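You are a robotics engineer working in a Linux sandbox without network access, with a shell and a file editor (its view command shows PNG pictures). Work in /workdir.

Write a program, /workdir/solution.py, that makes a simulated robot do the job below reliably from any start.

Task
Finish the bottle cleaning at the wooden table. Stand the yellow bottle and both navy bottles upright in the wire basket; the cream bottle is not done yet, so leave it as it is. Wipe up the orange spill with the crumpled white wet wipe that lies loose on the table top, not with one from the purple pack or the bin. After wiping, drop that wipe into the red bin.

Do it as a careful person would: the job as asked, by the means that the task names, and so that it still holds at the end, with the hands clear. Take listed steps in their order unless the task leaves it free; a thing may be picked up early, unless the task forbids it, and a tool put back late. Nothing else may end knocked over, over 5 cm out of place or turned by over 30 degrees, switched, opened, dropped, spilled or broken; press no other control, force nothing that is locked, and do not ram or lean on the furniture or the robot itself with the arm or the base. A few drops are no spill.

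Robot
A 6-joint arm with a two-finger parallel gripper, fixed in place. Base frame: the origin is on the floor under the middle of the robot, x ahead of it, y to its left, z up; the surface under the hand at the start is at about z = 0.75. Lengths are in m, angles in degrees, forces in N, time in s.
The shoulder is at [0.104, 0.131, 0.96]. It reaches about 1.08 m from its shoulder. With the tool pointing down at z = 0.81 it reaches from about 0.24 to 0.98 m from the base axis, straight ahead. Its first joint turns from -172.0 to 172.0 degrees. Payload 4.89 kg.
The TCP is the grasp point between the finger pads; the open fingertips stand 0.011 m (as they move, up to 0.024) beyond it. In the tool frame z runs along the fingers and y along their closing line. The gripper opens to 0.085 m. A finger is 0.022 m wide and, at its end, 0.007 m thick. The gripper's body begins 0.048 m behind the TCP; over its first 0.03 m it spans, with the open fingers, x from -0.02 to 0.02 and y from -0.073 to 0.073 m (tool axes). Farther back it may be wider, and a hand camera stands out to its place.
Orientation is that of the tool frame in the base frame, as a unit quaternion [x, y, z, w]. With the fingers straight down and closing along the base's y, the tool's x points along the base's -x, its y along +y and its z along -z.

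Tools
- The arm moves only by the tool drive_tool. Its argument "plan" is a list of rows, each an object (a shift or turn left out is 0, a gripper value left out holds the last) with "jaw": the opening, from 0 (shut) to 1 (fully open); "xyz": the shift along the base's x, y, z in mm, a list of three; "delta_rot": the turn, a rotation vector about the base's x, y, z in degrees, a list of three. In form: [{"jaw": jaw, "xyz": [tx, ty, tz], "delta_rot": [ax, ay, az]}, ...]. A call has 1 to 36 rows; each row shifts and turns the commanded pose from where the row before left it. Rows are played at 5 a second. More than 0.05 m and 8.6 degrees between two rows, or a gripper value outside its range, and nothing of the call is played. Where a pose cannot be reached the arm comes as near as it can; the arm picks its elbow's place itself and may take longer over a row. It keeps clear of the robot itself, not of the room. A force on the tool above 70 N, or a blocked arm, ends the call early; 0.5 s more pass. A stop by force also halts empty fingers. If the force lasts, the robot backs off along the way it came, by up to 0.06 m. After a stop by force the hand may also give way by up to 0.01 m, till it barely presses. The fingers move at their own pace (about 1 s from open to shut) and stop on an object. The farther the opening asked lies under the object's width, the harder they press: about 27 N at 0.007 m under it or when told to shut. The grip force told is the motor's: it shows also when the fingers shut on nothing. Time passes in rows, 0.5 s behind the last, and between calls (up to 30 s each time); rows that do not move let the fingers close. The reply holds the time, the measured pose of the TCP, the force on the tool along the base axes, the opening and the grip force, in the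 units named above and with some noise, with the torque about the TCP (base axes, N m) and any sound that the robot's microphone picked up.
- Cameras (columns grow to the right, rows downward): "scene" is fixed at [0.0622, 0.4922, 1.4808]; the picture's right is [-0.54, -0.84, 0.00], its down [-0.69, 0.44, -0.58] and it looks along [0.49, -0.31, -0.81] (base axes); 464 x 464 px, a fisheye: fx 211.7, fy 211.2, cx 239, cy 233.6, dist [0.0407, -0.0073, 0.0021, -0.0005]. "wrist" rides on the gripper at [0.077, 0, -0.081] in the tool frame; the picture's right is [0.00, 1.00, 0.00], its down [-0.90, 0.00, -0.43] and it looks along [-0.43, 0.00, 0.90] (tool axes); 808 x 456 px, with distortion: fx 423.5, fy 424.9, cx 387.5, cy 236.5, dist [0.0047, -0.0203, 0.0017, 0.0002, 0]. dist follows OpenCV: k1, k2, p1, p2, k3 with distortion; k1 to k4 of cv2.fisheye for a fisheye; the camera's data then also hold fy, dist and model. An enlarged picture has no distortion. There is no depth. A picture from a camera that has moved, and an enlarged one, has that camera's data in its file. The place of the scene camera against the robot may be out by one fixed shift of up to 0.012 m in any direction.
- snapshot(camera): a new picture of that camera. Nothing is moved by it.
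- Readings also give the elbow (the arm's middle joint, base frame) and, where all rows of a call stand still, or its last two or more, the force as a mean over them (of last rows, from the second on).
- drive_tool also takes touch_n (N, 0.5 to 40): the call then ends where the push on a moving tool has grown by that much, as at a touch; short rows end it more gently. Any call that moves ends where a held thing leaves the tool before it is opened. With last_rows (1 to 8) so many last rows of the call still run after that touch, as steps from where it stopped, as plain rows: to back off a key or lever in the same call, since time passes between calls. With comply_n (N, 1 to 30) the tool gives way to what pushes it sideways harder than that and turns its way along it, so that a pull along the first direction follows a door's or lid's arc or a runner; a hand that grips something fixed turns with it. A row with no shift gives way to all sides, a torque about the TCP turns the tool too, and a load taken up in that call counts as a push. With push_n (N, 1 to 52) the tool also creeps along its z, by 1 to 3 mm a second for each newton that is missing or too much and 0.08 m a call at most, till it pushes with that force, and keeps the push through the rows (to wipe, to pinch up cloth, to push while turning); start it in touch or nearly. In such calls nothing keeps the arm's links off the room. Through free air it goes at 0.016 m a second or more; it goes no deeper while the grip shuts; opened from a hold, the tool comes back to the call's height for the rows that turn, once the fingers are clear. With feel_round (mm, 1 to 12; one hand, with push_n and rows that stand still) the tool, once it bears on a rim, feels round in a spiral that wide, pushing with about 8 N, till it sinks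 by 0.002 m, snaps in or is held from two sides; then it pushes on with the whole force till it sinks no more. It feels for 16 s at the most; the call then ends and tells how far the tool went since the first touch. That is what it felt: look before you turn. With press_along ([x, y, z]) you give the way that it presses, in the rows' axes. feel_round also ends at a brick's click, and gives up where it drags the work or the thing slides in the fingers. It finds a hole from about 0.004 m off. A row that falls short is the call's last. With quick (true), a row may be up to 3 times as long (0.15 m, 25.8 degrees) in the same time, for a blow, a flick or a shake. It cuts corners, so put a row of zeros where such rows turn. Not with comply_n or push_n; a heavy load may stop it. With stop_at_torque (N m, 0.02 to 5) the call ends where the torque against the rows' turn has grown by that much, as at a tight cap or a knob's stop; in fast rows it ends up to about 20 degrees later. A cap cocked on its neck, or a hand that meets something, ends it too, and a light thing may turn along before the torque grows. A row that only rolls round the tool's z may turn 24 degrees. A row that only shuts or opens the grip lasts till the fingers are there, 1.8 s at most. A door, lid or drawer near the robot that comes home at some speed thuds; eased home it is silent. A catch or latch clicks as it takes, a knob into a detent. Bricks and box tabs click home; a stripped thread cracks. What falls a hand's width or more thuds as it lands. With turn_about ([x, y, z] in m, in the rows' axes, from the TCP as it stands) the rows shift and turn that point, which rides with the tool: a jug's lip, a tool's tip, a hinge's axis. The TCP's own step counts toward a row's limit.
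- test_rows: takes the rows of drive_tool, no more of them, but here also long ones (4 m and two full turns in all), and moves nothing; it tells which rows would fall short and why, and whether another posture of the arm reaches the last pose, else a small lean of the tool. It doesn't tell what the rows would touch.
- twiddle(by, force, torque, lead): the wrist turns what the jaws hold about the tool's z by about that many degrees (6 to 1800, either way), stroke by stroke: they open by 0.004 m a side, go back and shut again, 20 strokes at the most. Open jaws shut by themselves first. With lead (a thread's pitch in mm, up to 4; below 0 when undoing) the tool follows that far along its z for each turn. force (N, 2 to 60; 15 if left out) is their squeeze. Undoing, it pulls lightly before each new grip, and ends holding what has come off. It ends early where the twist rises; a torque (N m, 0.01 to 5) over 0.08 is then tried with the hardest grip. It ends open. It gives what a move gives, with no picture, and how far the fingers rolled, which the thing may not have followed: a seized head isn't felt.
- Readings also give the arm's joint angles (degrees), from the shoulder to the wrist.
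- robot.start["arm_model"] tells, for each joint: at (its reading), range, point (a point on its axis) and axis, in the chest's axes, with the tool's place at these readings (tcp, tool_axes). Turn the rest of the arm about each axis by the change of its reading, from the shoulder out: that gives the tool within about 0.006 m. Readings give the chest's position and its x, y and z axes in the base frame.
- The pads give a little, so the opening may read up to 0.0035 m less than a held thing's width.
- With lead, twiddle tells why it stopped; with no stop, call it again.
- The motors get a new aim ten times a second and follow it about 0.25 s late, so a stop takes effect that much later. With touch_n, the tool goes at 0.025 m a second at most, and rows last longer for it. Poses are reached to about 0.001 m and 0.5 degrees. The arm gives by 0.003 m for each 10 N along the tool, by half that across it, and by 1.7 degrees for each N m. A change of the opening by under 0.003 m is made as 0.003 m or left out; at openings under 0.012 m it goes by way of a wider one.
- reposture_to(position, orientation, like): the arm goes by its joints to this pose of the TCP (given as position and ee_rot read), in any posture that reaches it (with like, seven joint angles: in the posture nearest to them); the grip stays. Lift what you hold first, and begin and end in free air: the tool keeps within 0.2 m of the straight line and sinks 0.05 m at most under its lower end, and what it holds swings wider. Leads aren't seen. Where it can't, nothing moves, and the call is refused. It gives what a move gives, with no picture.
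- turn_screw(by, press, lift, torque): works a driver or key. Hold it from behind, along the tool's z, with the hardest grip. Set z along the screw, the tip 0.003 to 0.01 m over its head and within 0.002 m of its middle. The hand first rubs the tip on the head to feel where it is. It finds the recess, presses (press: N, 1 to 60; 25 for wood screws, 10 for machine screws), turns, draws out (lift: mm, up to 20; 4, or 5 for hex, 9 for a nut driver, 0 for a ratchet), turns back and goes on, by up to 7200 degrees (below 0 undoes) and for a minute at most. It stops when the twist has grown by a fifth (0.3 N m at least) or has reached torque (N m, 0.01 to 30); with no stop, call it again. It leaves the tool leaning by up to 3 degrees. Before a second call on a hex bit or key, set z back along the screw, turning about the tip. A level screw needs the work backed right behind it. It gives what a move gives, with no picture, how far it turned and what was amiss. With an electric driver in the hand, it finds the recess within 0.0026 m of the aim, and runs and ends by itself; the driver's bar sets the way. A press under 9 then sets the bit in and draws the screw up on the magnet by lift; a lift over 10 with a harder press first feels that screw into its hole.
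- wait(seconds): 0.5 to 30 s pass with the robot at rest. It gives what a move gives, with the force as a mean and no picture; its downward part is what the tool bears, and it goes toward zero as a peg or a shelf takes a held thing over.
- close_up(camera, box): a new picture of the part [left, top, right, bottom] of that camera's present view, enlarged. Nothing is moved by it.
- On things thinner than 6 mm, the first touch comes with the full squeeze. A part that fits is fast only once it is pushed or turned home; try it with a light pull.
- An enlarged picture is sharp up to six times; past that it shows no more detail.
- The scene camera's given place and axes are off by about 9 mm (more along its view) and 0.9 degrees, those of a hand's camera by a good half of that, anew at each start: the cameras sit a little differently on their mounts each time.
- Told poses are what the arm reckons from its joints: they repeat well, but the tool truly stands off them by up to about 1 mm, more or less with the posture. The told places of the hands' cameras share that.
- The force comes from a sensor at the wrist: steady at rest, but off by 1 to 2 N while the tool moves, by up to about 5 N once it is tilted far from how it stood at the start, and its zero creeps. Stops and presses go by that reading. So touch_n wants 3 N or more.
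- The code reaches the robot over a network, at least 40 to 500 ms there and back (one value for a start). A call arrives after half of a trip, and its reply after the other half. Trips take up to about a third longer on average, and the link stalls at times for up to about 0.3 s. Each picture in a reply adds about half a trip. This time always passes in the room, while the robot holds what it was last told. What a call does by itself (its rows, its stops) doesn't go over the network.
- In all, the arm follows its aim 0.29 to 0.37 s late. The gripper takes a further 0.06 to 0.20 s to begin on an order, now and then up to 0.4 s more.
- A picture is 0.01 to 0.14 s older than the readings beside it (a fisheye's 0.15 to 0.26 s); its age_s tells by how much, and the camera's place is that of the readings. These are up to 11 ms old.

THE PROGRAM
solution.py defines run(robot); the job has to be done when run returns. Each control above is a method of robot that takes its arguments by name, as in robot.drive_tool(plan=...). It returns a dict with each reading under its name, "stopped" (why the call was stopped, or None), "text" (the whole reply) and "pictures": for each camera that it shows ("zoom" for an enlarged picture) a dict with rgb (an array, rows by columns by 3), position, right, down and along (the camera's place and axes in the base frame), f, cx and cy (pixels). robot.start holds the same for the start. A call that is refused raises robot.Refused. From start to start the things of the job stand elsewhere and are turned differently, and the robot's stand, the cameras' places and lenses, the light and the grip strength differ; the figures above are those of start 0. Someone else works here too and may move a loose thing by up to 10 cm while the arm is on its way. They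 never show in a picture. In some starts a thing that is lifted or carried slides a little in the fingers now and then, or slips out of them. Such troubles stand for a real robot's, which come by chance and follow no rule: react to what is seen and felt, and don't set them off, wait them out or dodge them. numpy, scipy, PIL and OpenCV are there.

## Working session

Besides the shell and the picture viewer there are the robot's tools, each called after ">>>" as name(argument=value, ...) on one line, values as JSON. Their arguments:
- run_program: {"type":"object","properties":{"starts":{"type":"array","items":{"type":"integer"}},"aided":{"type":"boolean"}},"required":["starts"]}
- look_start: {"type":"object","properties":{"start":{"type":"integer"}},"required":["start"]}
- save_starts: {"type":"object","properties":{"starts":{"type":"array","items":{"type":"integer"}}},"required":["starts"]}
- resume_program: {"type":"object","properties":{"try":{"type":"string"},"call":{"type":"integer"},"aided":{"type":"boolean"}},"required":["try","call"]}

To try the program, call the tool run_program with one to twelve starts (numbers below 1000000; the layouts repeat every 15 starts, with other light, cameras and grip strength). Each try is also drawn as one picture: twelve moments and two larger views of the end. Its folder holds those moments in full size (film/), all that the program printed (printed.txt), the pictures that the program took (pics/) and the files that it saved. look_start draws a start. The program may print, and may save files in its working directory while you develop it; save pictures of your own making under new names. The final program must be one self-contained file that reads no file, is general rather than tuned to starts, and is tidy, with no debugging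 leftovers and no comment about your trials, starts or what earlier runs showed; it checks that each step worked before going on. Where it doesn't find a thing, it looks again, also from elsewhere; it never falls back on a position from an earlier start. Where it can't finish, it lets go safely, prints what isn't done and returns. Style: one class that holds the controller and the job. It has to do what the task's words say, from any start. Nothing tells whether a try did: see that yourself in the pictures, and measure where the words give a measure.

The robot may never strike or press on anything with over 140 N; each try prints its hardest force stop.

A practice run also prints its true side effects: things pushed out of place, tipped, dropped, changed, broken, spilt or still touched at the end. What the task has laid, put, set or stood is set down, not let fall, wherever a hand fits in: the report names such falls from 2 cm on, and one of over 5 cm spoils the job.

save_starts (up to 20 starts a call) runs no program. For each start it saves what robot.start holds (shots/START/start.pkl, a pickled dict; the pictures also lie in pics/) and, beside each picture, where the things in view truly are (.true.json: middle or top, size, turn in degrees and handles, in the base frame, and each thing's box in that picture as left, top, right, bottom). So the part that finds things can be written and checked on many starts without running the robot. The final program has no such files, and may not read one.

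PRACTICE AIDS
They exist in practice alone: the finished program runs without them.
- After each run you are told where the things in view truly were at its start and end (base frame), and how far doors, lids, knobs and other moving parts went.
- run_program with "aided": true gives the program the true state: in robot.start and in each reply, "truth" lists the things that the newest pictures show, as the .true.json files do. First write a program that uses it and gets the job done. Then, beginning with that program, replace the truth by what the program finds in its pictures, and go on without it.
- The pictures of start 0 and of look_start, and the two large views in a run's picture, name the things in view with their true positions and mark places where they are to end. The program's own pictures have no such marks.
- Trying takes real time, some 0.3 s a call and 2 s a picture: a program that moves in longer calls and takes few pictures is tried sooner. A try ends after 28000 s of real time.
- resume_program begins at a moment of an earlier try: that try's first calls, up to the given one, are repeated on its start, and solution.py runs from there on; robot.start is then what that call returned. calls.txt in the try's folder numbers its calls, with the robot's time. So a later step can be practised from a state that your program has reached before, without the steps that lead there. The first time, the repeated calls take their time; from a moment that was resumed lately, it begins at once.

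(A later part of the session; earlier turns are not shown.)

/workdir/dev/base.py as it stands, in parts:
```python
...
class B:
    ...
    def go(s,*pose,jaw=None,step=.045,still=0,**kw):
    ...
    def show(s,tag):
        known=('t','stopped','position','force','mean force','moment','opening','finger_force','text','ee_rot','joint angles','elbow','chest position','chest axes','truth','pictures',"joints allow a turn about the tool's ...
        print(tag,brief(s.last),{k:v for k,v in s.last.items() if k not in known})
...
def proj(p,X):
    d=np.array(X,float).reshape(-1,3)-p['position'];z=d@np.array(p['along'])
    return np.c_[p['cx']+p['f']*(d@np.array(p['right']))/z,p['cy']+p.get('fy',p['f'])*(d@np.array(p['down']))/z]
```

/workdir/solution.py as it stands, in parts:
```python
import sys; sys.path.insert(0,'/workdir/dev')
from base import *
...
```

>>> run_program(starts=[7], aided=true)

```text
start 7: the program ran to its end; ended at 23 s after 18 calls; force stops 0; side effects: none; picture: runs/004_start7/film.png
truly, at the start (base frame, m): yellow bottle middle [0.663, 0.038, 0.827], turned 61.0 degrees; basket top [0.403, -0.15, 0.755], turned 127.0 degrees; navy bottle middle [0.943, -0.2, 0.834], turned -70.0 degrees; navy bottle middle [0.982, -0.283, 0.834], turned -22.0 degrees; wet wipe middle [0.728, -0.286, 0.759], its own corners [[0.74, -0.267, 0.756], [0.775, -0.245, 0.753], [0.68, -0.333, 0.772], [0.688, -0.345, 0.75]], 27% lying open; red bin middle [0.42, 0.215, 0.871], turned -115.0 degrees; stained wipe middle [0.385, 0.241, 0.981], its own corners [[0.398, 0.255, 0.974], [0.43, 0.3, 0.978], [0.325, 0.192, 0.99], [0.363, 0.173, 0.968]], 31% lying open; stained wipe middle [0.456, 0.196, 0.981], its own corners [[0.444,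 0.183, 0.976], [0.406, 0.142, 0.98], [0.522, 0.232, 0.992], [0.492, 0.255, 0.959]], 31% lying open; dried wipe wad middle [0.361, 0.208, 0.951], turned -113.0 degrees; dried wipe wad middle [0.413, 0.276, 0.951], turned 158.0 degrees; dried wipe wad middle [0.426, 0.157, 0.952], turned -131.0 degrees; dried wipe wad middle [0.481, 0.221, 0.951], turned 8.0 degrees; dried wipe wad middle [0.364, 0.22, 0.908], turned -78.0 degrees; dried wipe wad middle [0.419, 0.274, 0.907], turned -32.0 degrees; dried wipe wad middle [0.419, 0.16, 0.908], turned 50.0 degrees; dried wipe wad middle [0.48, 0.214, 0.907], turned -71.0 degrees
truly, at the end (base frame, m): yellow bottle middle [0.663, 0.038, 0.827], turned 61.0 degrees; basket top [0.403, -0.15, 0.755], turned 127.0 degrees; navy bottle middle [0.943, -0.2, 0.834], turned -70.0 degrees; navy bottle middle [0.982, -0.283, 0.834], turned -22.0 degrees; wet wipe middle [0.728, -0.286, 0.759], its own corners [[0.74, -0.267, 0.756], [0.775, -0.245, 0.753], [0.68, -0.333, 0.772], [0.688, -0.345, 0.75]], 27% lying open; red bin middle [0.42, 0.215, 0.871], turned -115.0 degrees
GO [ 0.55 -0.05  1.38 30.    0.  ] {'t': 3.2, 'position': [0.5507, -0.0496, 1.3799], 'force': [-0.4, 0.2, 0.1], 'mean force': [-0.3, 0.26, 0.26], 'moment': [-0.03, -0.04, 0.0], 'opening': 0.0852, 'finger_force': 0.1} {}
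GO [  0.55  -0.05   1.38 120.     0.  ] {'t': 7.6, 'position': [0.5491, -0.0495, 1.3802], 'force': [-0.5, -0.2, -0.4], 'mean force': [-0.12, -0.05, -0.23], 'moment': [0.02, -0.07, -0.01], 'opening': 0.0852, 'finger_force': 0.0} {}
GO [  0.55  -0.05   1.38 120.     0.  ] {'t': 9.8, 'position': [0.5498, -0.0498, 1.3799], 'force': [0.3, -0.2, 0.3], 'mean force': [-0.13, 0.13, 0.1], 'moment': [0.03, 0.04, 0.0], 'opening': 0.0429, 'finger_force': 0.1} {}
GO [  0.55  -0.05   1.38 120.     0.  ] {'t': 11.8, 'position': [0.5498, -0.0499, 1.3799], 'force': [-0.1, -0.3, 0.2], 'mean force': [-0.11, -0.15, 0.32], 'moment': [0.04, -0.02, 0.0], 'opening': 0.0, 'finger_force': 35.0} {}
GO [  0.55  -0.05   1.38 -60.     0.  ] {'t': 18.6, 'position': [0.55, -0.0508, 1.3796], 'force': [-0.2, -0.1, 0.1], 'mean force': [-0.08, 0.13, -0.17], 'moment': [0.01, -0.03, 0.0], 'opening': 0.0852, 'finger_force': 0.0} {}
GO [   0.55   -0.05    1.38 -150.      0.  ] {'t': 23.0, 'position': [0.55, -0.0488, 1.3799], 'force': [-0.3, 0.2, 0.2], 'mean force': [-0.12, 0.37, -0.05], 'moment': [-0.03, -0.04, 0.0], 'opening': 0.0849, 'finger_force': 0.0} {}
```

```bash
cd /workdir; cat > dev/hand.py <<'E'
import sys; sys.path.insert(0,'/workdir/dev')
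from base import *
L=pickle.load(open('runs/004_start7/log.pkl','rb'))
L=[l for l in L if isinstance(l,tuple)]
ims=[]
for last,o in L:
    p=o['pictures']['zoom'];R=Ro.from_quat(last['ee_rot']).as_matrix();X=np.array(last['position'])
    # resample on the tool plane facing the camera
    a=R.T@(X-p['position']);ax=0 if abs(a[1])>abs(a[0]) else 1
    us=np.arange(-.16,.16,.0005);vs=np.arange(-.34,.04,.0005)
    U,V=np.meshgrid(us,vs);P=np.zeros(U.shape+(3,));P[...,ax]=U;P[...,2]=V
    uv=proj(p,P.reshape(-1,3)@R.T+X).reshape(U.shape+(2,)).astype(np.float32)
    im=cv2.remap(p['rgb'],uv[...,0],uv[...,1],cv2.INTER_CUBIC)
    im=(255*(im/255.)**.6).astype(np.uint8)[:,:,::-1].copy()
    for u in np.arange(-.15,.16,.05):
        x=int((u+.16)/.0005);cv2.line(im,(x,0),(x,760),(0,200,0),1);cv2.putText(im,'%.2f'%u,(x+2,12),0,.4,(0,0,255))
    for v in np.arange(-.3,.04,.05):
        y=int((v+.34)/.0005);cv2.line(im,(0,y),(640,y),(0,200,0),1);cv2.putText(im,'%.2f'%v,(2,y-2),0,.4,(0,0,255))
    cv2.putText(im,'xy'[ax]+str(np.round(a,2)),(200,40),0,.6,(255,0,0),2);ims.append(im)
cv2.imwrite('dev/a.png',np.vstack([np.hstack(ims[:3]),np.hstack(ims[3:])]))
E
python3 dev/hand.py
```

```text
(no output)
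```

View /workdir/dev/a.png

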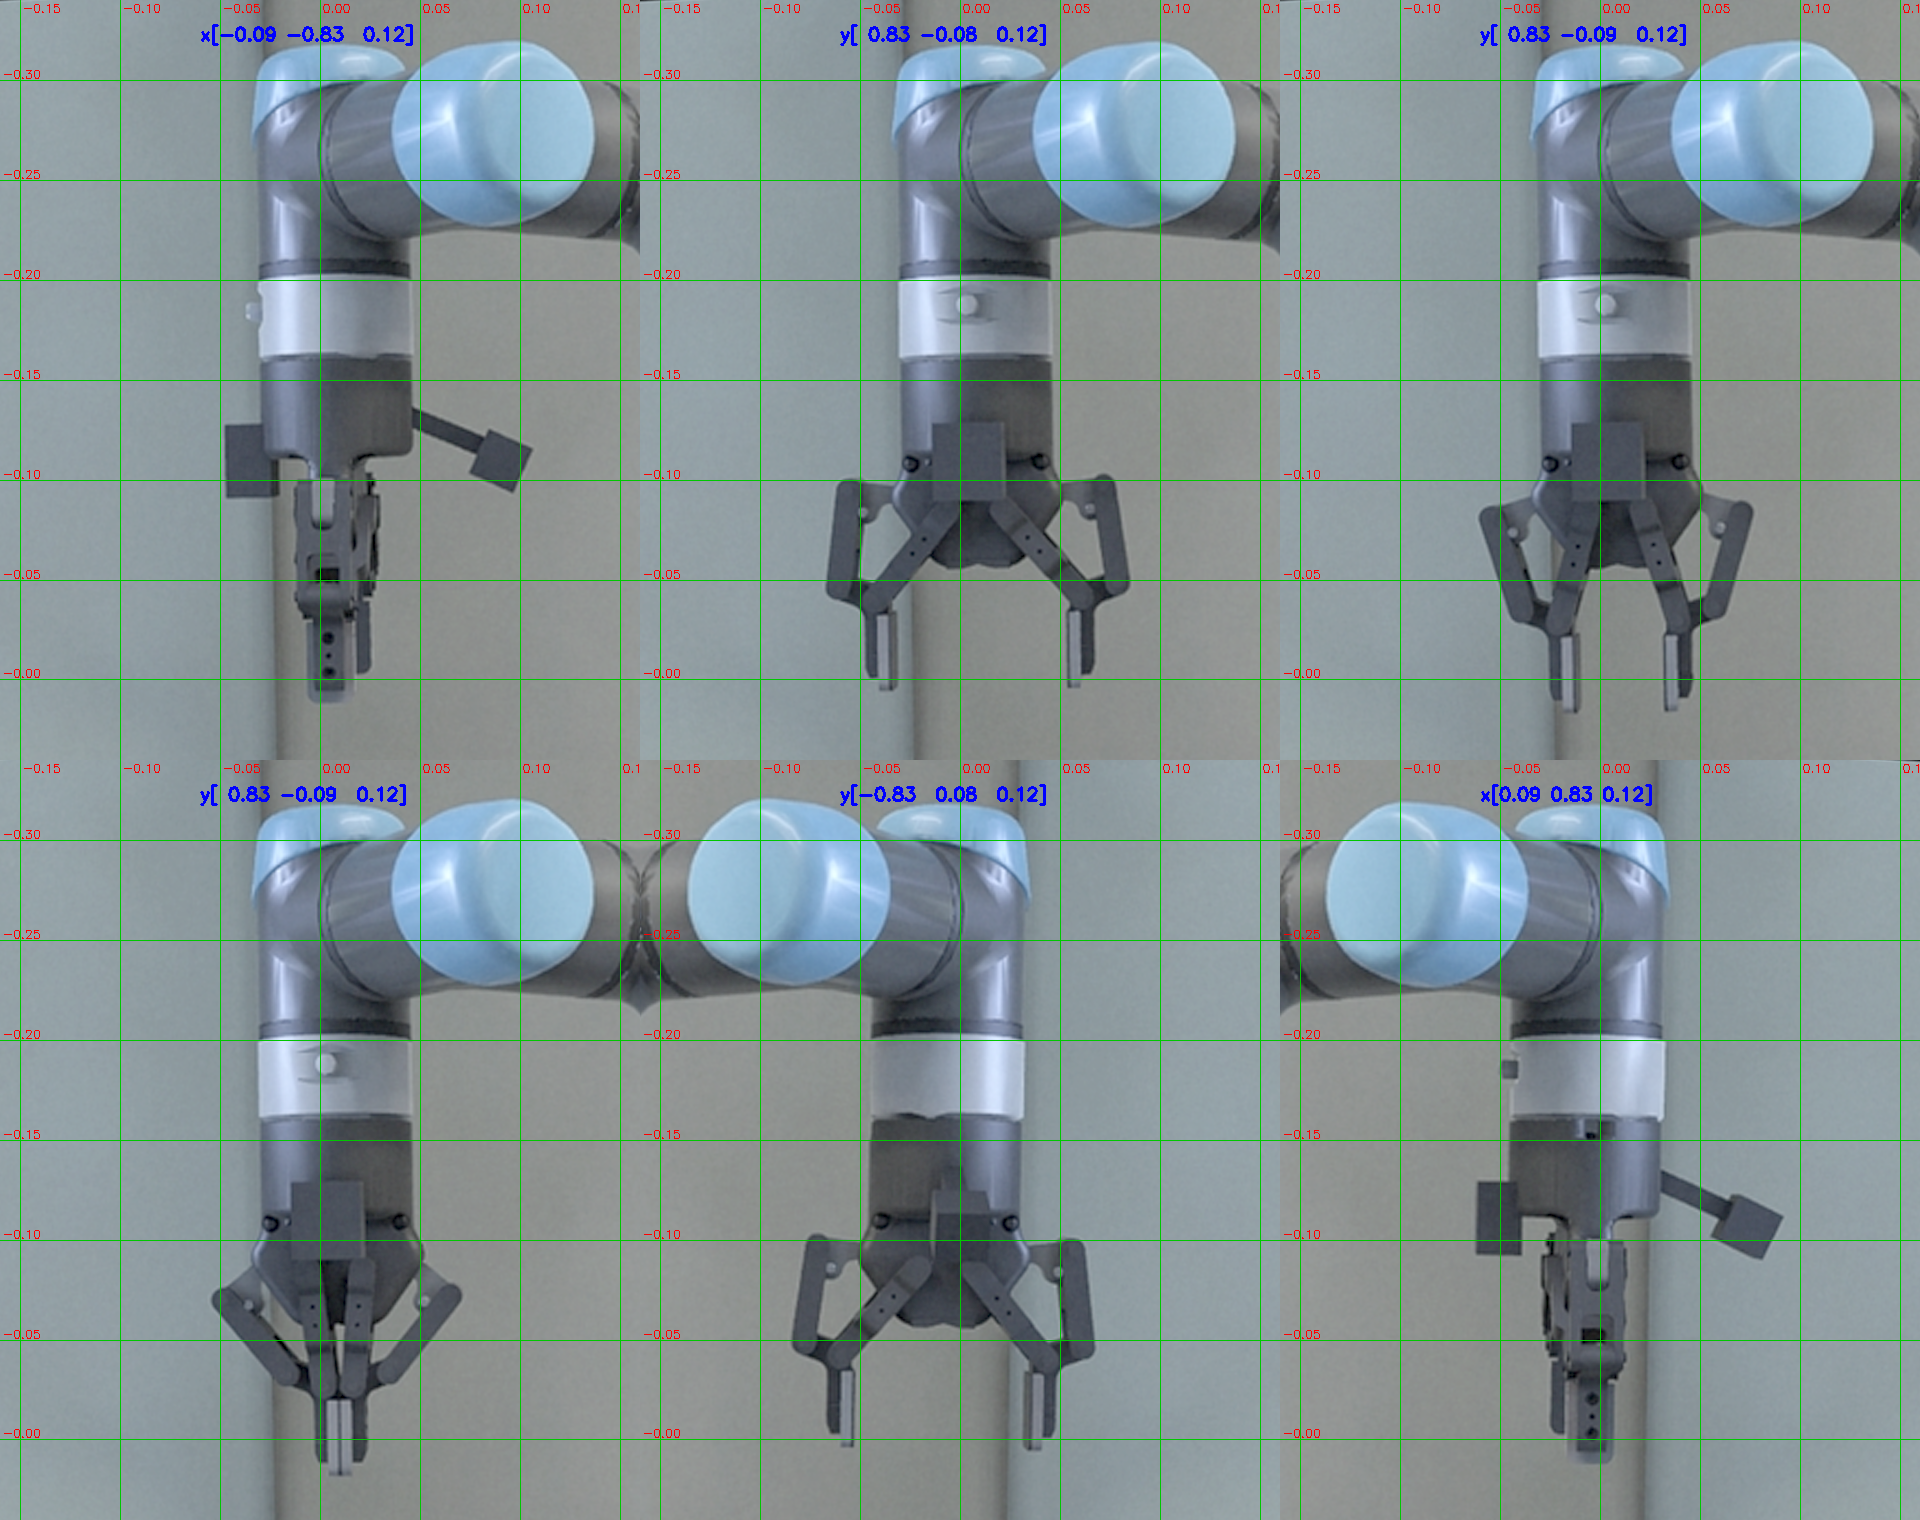

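```bash
cd /workdir; cat > dev/geo.py <<'E'
import numpy as np
from collections import namedtuple
UP = np.array([0.0, 0.0, 1.0])
TABLE_Z = 0.75
SHOULDER = np.array([0.06, 0.0, 0.96])
UPPER_ARM, FOREARM, SIDE_STEP, WRIST_LINK, HAND_LENGTH = 0.425, 0.392, 0.134, 0.1, 0.242
JOINT_LOW = np.array([-160, -85, 14, -55, 22, -168])
JOINT_HIGH = np.array([160, 105, 150, 260, 158, 168])
Block = namedtuple("Block", "x y yaw half_x half_y corner top flare hollow")

def heading(angle):
    a = np.radians(angle)
    return np.stack([np.cos(a), np.sin(a), np.zeros_like(a)], -1)

def wrap(angle, period=360.0):
    return (angle + period / 2) % period - period / 2

def tool_axes(pose):
    pose = np.asarray(pose, float)
    ahead, side = heading(pose[..., 3]), heading(pose[..., 3] + 90)
    lean = np.radians(pose[..., 4:5])
    z = ahead * np.sin(lean) - UP * np.cos(lean)
    return np.stack([np.cross(side, z), side, z], -1)

def solve_arm(poses):
    axes = tool_axes(poses)
    wrist = poses[:, :3] - HAND_LENGTH * axes[..., 2] - SHOULDER
    out = np.sqrt(np.maximum(wrist[:, 0] ** 2 + wrist[:, 1] ** 2 - SIDE_STEP ** 2, 1e-6))
    q1 = np.degrees(np.arctan2(wrist[:, 1], wrist[:, 0]) - np.arctan2(SIDE_STEP, out))
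    ahead, side = heading(q1), heading(q1 + 90)
    link = np.cross(axes[..., 2], side)
    link /= np.linalg.norm(link, axis=1, keepdims=True) + 1e-9
    link_out = (link * ahead).sum(1)
    r, h = out - WRIST_LINK * link_out, wrist[:, 2] - WRIST_LINK * link[:, 2]
    q3 = np.arccos(np.clip((r * r + h * h - UPPER_ARM ** 2 - FOREARM ** 2) / (2 * UPPER_ARM * FOREARM), -1, 1))
    q2 = np.arctan2(r, h) - np.arctan2(FOREARM * np.sin(q3), UPPER_ARM + FOREARM * np.cos(q3))
    q4 = q2 + q3 + np.arctan2(link[:, 2], link_out)
    q5 = np.arccos((side * axes[..., 2]).sum(1))
    q6 = np.arctan2((axes[..., 1] * link).sum(1), -(axes[..., 0] * link).sum(1))
    joints = np.column_stack([q1, np.degrees(np.column_stack([q2, q3, q4, q5, q6]))])
    elbow = SHOULDER + UPPER_ARM * (ahead * np.sin(q2)[:, None] + UP * np.cos(q2)[:, None])
    wrist = wrist + SHOULDER
    knee = wrist - WRIST_LINK * link
    fore_end = knee - SIDE_STEP * side
    chain = [(SHOULDER + 0.138 * side, elbow + 0.138 * side, 8, 0.062), (elbow, fore_end, 9, 0.055),
             (fore_end - 0.01 * side, knee + 0.02 * side, 4, 0.05), (knee - 0.02 * link, wrist, 4, 0.048)]
    centres = [a[:, None] + (b - a)[:, None] * np.linspace(0, 1, n)[:, None] for a, b, n, _ in chain]
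    return joints, np.concatenate(centres, 1), np.concatenate([[radius] * n for _, _, n, radius in chain])

def tip_length(opening):
    return np.interp(opening, [0, 0.02, 0.043, 0.068, 0.085], [0.024, 0.0238, 0.022, 0.0165, 0.011])

def hand_spheres(opening):
    tip, half = tip_length(opening), opening / 2
    balls = [(0, 0, z, 0.041) for z in np.arange(-0.11, -0.28, -0.025)]
    balls += [(0.084, 0, -0.1, 0.024), (0.058, 0, -0.117, 0.012), (-0.04, 0, -0.094, 0.022), (-0.04, 0, -0.114, 0.022)]
    for s in (-1, 1):
        balls += [(x, s * (half + 0.006), tip - z, 0.007) for x in (-0.006, 0.006) for z in (0.005, 0.016, 0.027)]
        balls += [(0, s * (half + 0.017), tip - 0.05, 0.019), (0, s * (0.52 * half + 0.037), tip - 0.07, 0.02),
                  (0, s * (0.2 * half + 0.046), tip - 0.095, 0.02), (0, s * 0.018, -0.074, 0.026)]
    return np.array(balls)

def outline_distance(points, block, shrink=0.0):
    rel = points[..., :2] - (block.x, block.y)
    c, s = np.cos(np.radians(block.yaw)), np.sin(np.radians(block.yaw))
    u = np.abs(rel[..., 0] * c + rel[..., 1] * s) - block.half_x + block.corner
    v = np.abs(rel[..., 1] * c - rel[..., 0] * s) - block.half_y + block.corner
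    return np.hypot(np.maximum(u, 0), np.maximum(v, 0)) + np.minimum(np.maximum(u, v), 0) - block.corner + shrink

def block_distance(points, block):
    above = points[..., 2] - block.top
    aside = outline_distance(points, block, block.flare * np.maximum(-above, 0))
    if block.hollow:
        aside = np.abs(aside) - 0.004
    return np.hypot(np.maximum(aside, 0), np.maximum(above, 0)) + np.minimum(np.maximum(aside, above), 0)

def sample_path(poses, step=0.012, turn=4.0):
    parts = [np.array(poses[:1], float)]
    for a, b in zip(poses[:-1], poses[1:]):
        d = np.subtract(b, a)
        n = int(max(np.linalg.norm(d[:3]) / step, np.hypot(d[3], d[4]) / turn)) + 1
        parts.append(a + d * np.arange(1, n + 1)[:, None] / n)
    return np.vstack(parts)

def clearance(poses, hand, blocks, walls):
    joints, arm, radii = solve_arm(poses)
    pts = np.concatenate([poses[:, None, :3] + np.einsum("nij,kj->nki", tool_axes(poses), hand[:, :3]), arm], 1)
    gap = np.minimum(walls[0] - pts[..., 0], pts[..., 1] - walls[1])
    for block in blocks:
        gap = np.minimum(gap, block_distance(pts, block))
    gap = (gap - np.r_[hand[:, 3], radii]).min(1)
    return np.where(((joints > JOINT_LOW) & (joints < JOINT_HIGH)).all(1), gap, -1.0)

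if __name__=='__main__':
    np.set_printoptions(precision=2,suppress=True)
    print(solve_arm(np.array([[.85,.05,1.05,160,-30],[.8,.05,1,0,35],[.432,.0152,1.281,0,0],[.6,0,1.15,90,0]]))[0])
E
python3 dev/geo.py
cat > solution.py <<'E'
import sys; sys.path.insert(0,'/workdir/dev')
from base import *
from geo import *
import json
def run(robot):
    b=B(robot); b.show=lambda tag: print(tag,b.last.get('stopped'))
    rng=np.random.default_rng(int(robot.start['position'][0]*1e4))
    T={}
    def note(o):
        for t in o.get('truth',[]):
            T[(t['name'],tuple(np.round(t.get('centre',t.get('top')),2)))]=t
    note(robot.start); b.log.append(('start',robot.start,robot.start))
    def view(tag,*pose):
        b.go(*pose,still=2,step=.04); o=robot.snapshot(camera='wrist'); note(o); b.log.append((tag,b.last,o))
    view('A',.50,-.12,1.36,-55,-5)
    view('B',.50,.10,1.36,50,-12)
    view('C',.72,0.0,1.28,0,-5)
    view('D',.42,-.15,1.36,0,-25)
    get=lambda n:[t for (k,_),t in T.items() if k==n]
    w=np.array(get('wet wipe')[0]['centre']); walls=(w[0]+.365,w[1]-.415)
    blocks=[]
    for n in ('navy bottle','yellow bottle','cream bottle','red bin','wire basket'):
        for t in get(n): blocks.append(Block(*t['centre'][:2],t['yaw'],t['size'][0]/2,t['size'][1]/2,t['size'][1]/2*(n!='wire basket'),t['foot_top_z'][1]+.02,0,False))
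    hand=hand_spheres(.085)
    def aim(tag,X,dist,psis,ths):
        for k in range(400):
            psi=rng.uniform(*psis);th=rng.uniform(*ths);d=dist*rng.uniform(.9,1.15+k/400)
            R=tool_axes([0,0,0,psi,th]);al=R@np.array([-.43,0,.9])+R@np.array([-.9,0,-.43])*(-.1)
            p=np.r_[np.array(X)-al*d-R@np.array([.077,0,-.081]),psi,th]
            if clearance(sample_path([b.pose,p]),hand,blocks,walls).min()>.03 and p[2]>.95:
                view(tag,*p);return
        print('no view',tag)
    for t in get('yellow bottle')+get('navy bottle'):
        aim(t['name'],t['centre'],.33,(-70,-10),(0,30))
        aim(t['name'],t['centre'],.28,(10,70),(0,35))
    aim('wipe',w+[-.04,.07,0],.42,(-30,30),(-25,-10))
    aim('basket',get('basket')[0]['top']+np.array([0,0,.08]),.48,(-60,20),(-30,-15))
    aim('bin',get('red bin')[0]['centre']+np.array([0,0,.12]),.36,(-20,40),(-30,-15))
    pickle.dump((b.log,list(T.values())),open('log.pkl','wb'))
E
```

```text
[[  -3.63   29.35   78.38  136.71   98.1  -165.73]
 [  -8.08   24.03   97.83  156.59   85.38   -6.63]
 [ -18.76  -15.47   82.43   66.96   90.    -18.76]
 [ -14.37    4.21   84.6    88.81   90.   -104.37]]
```

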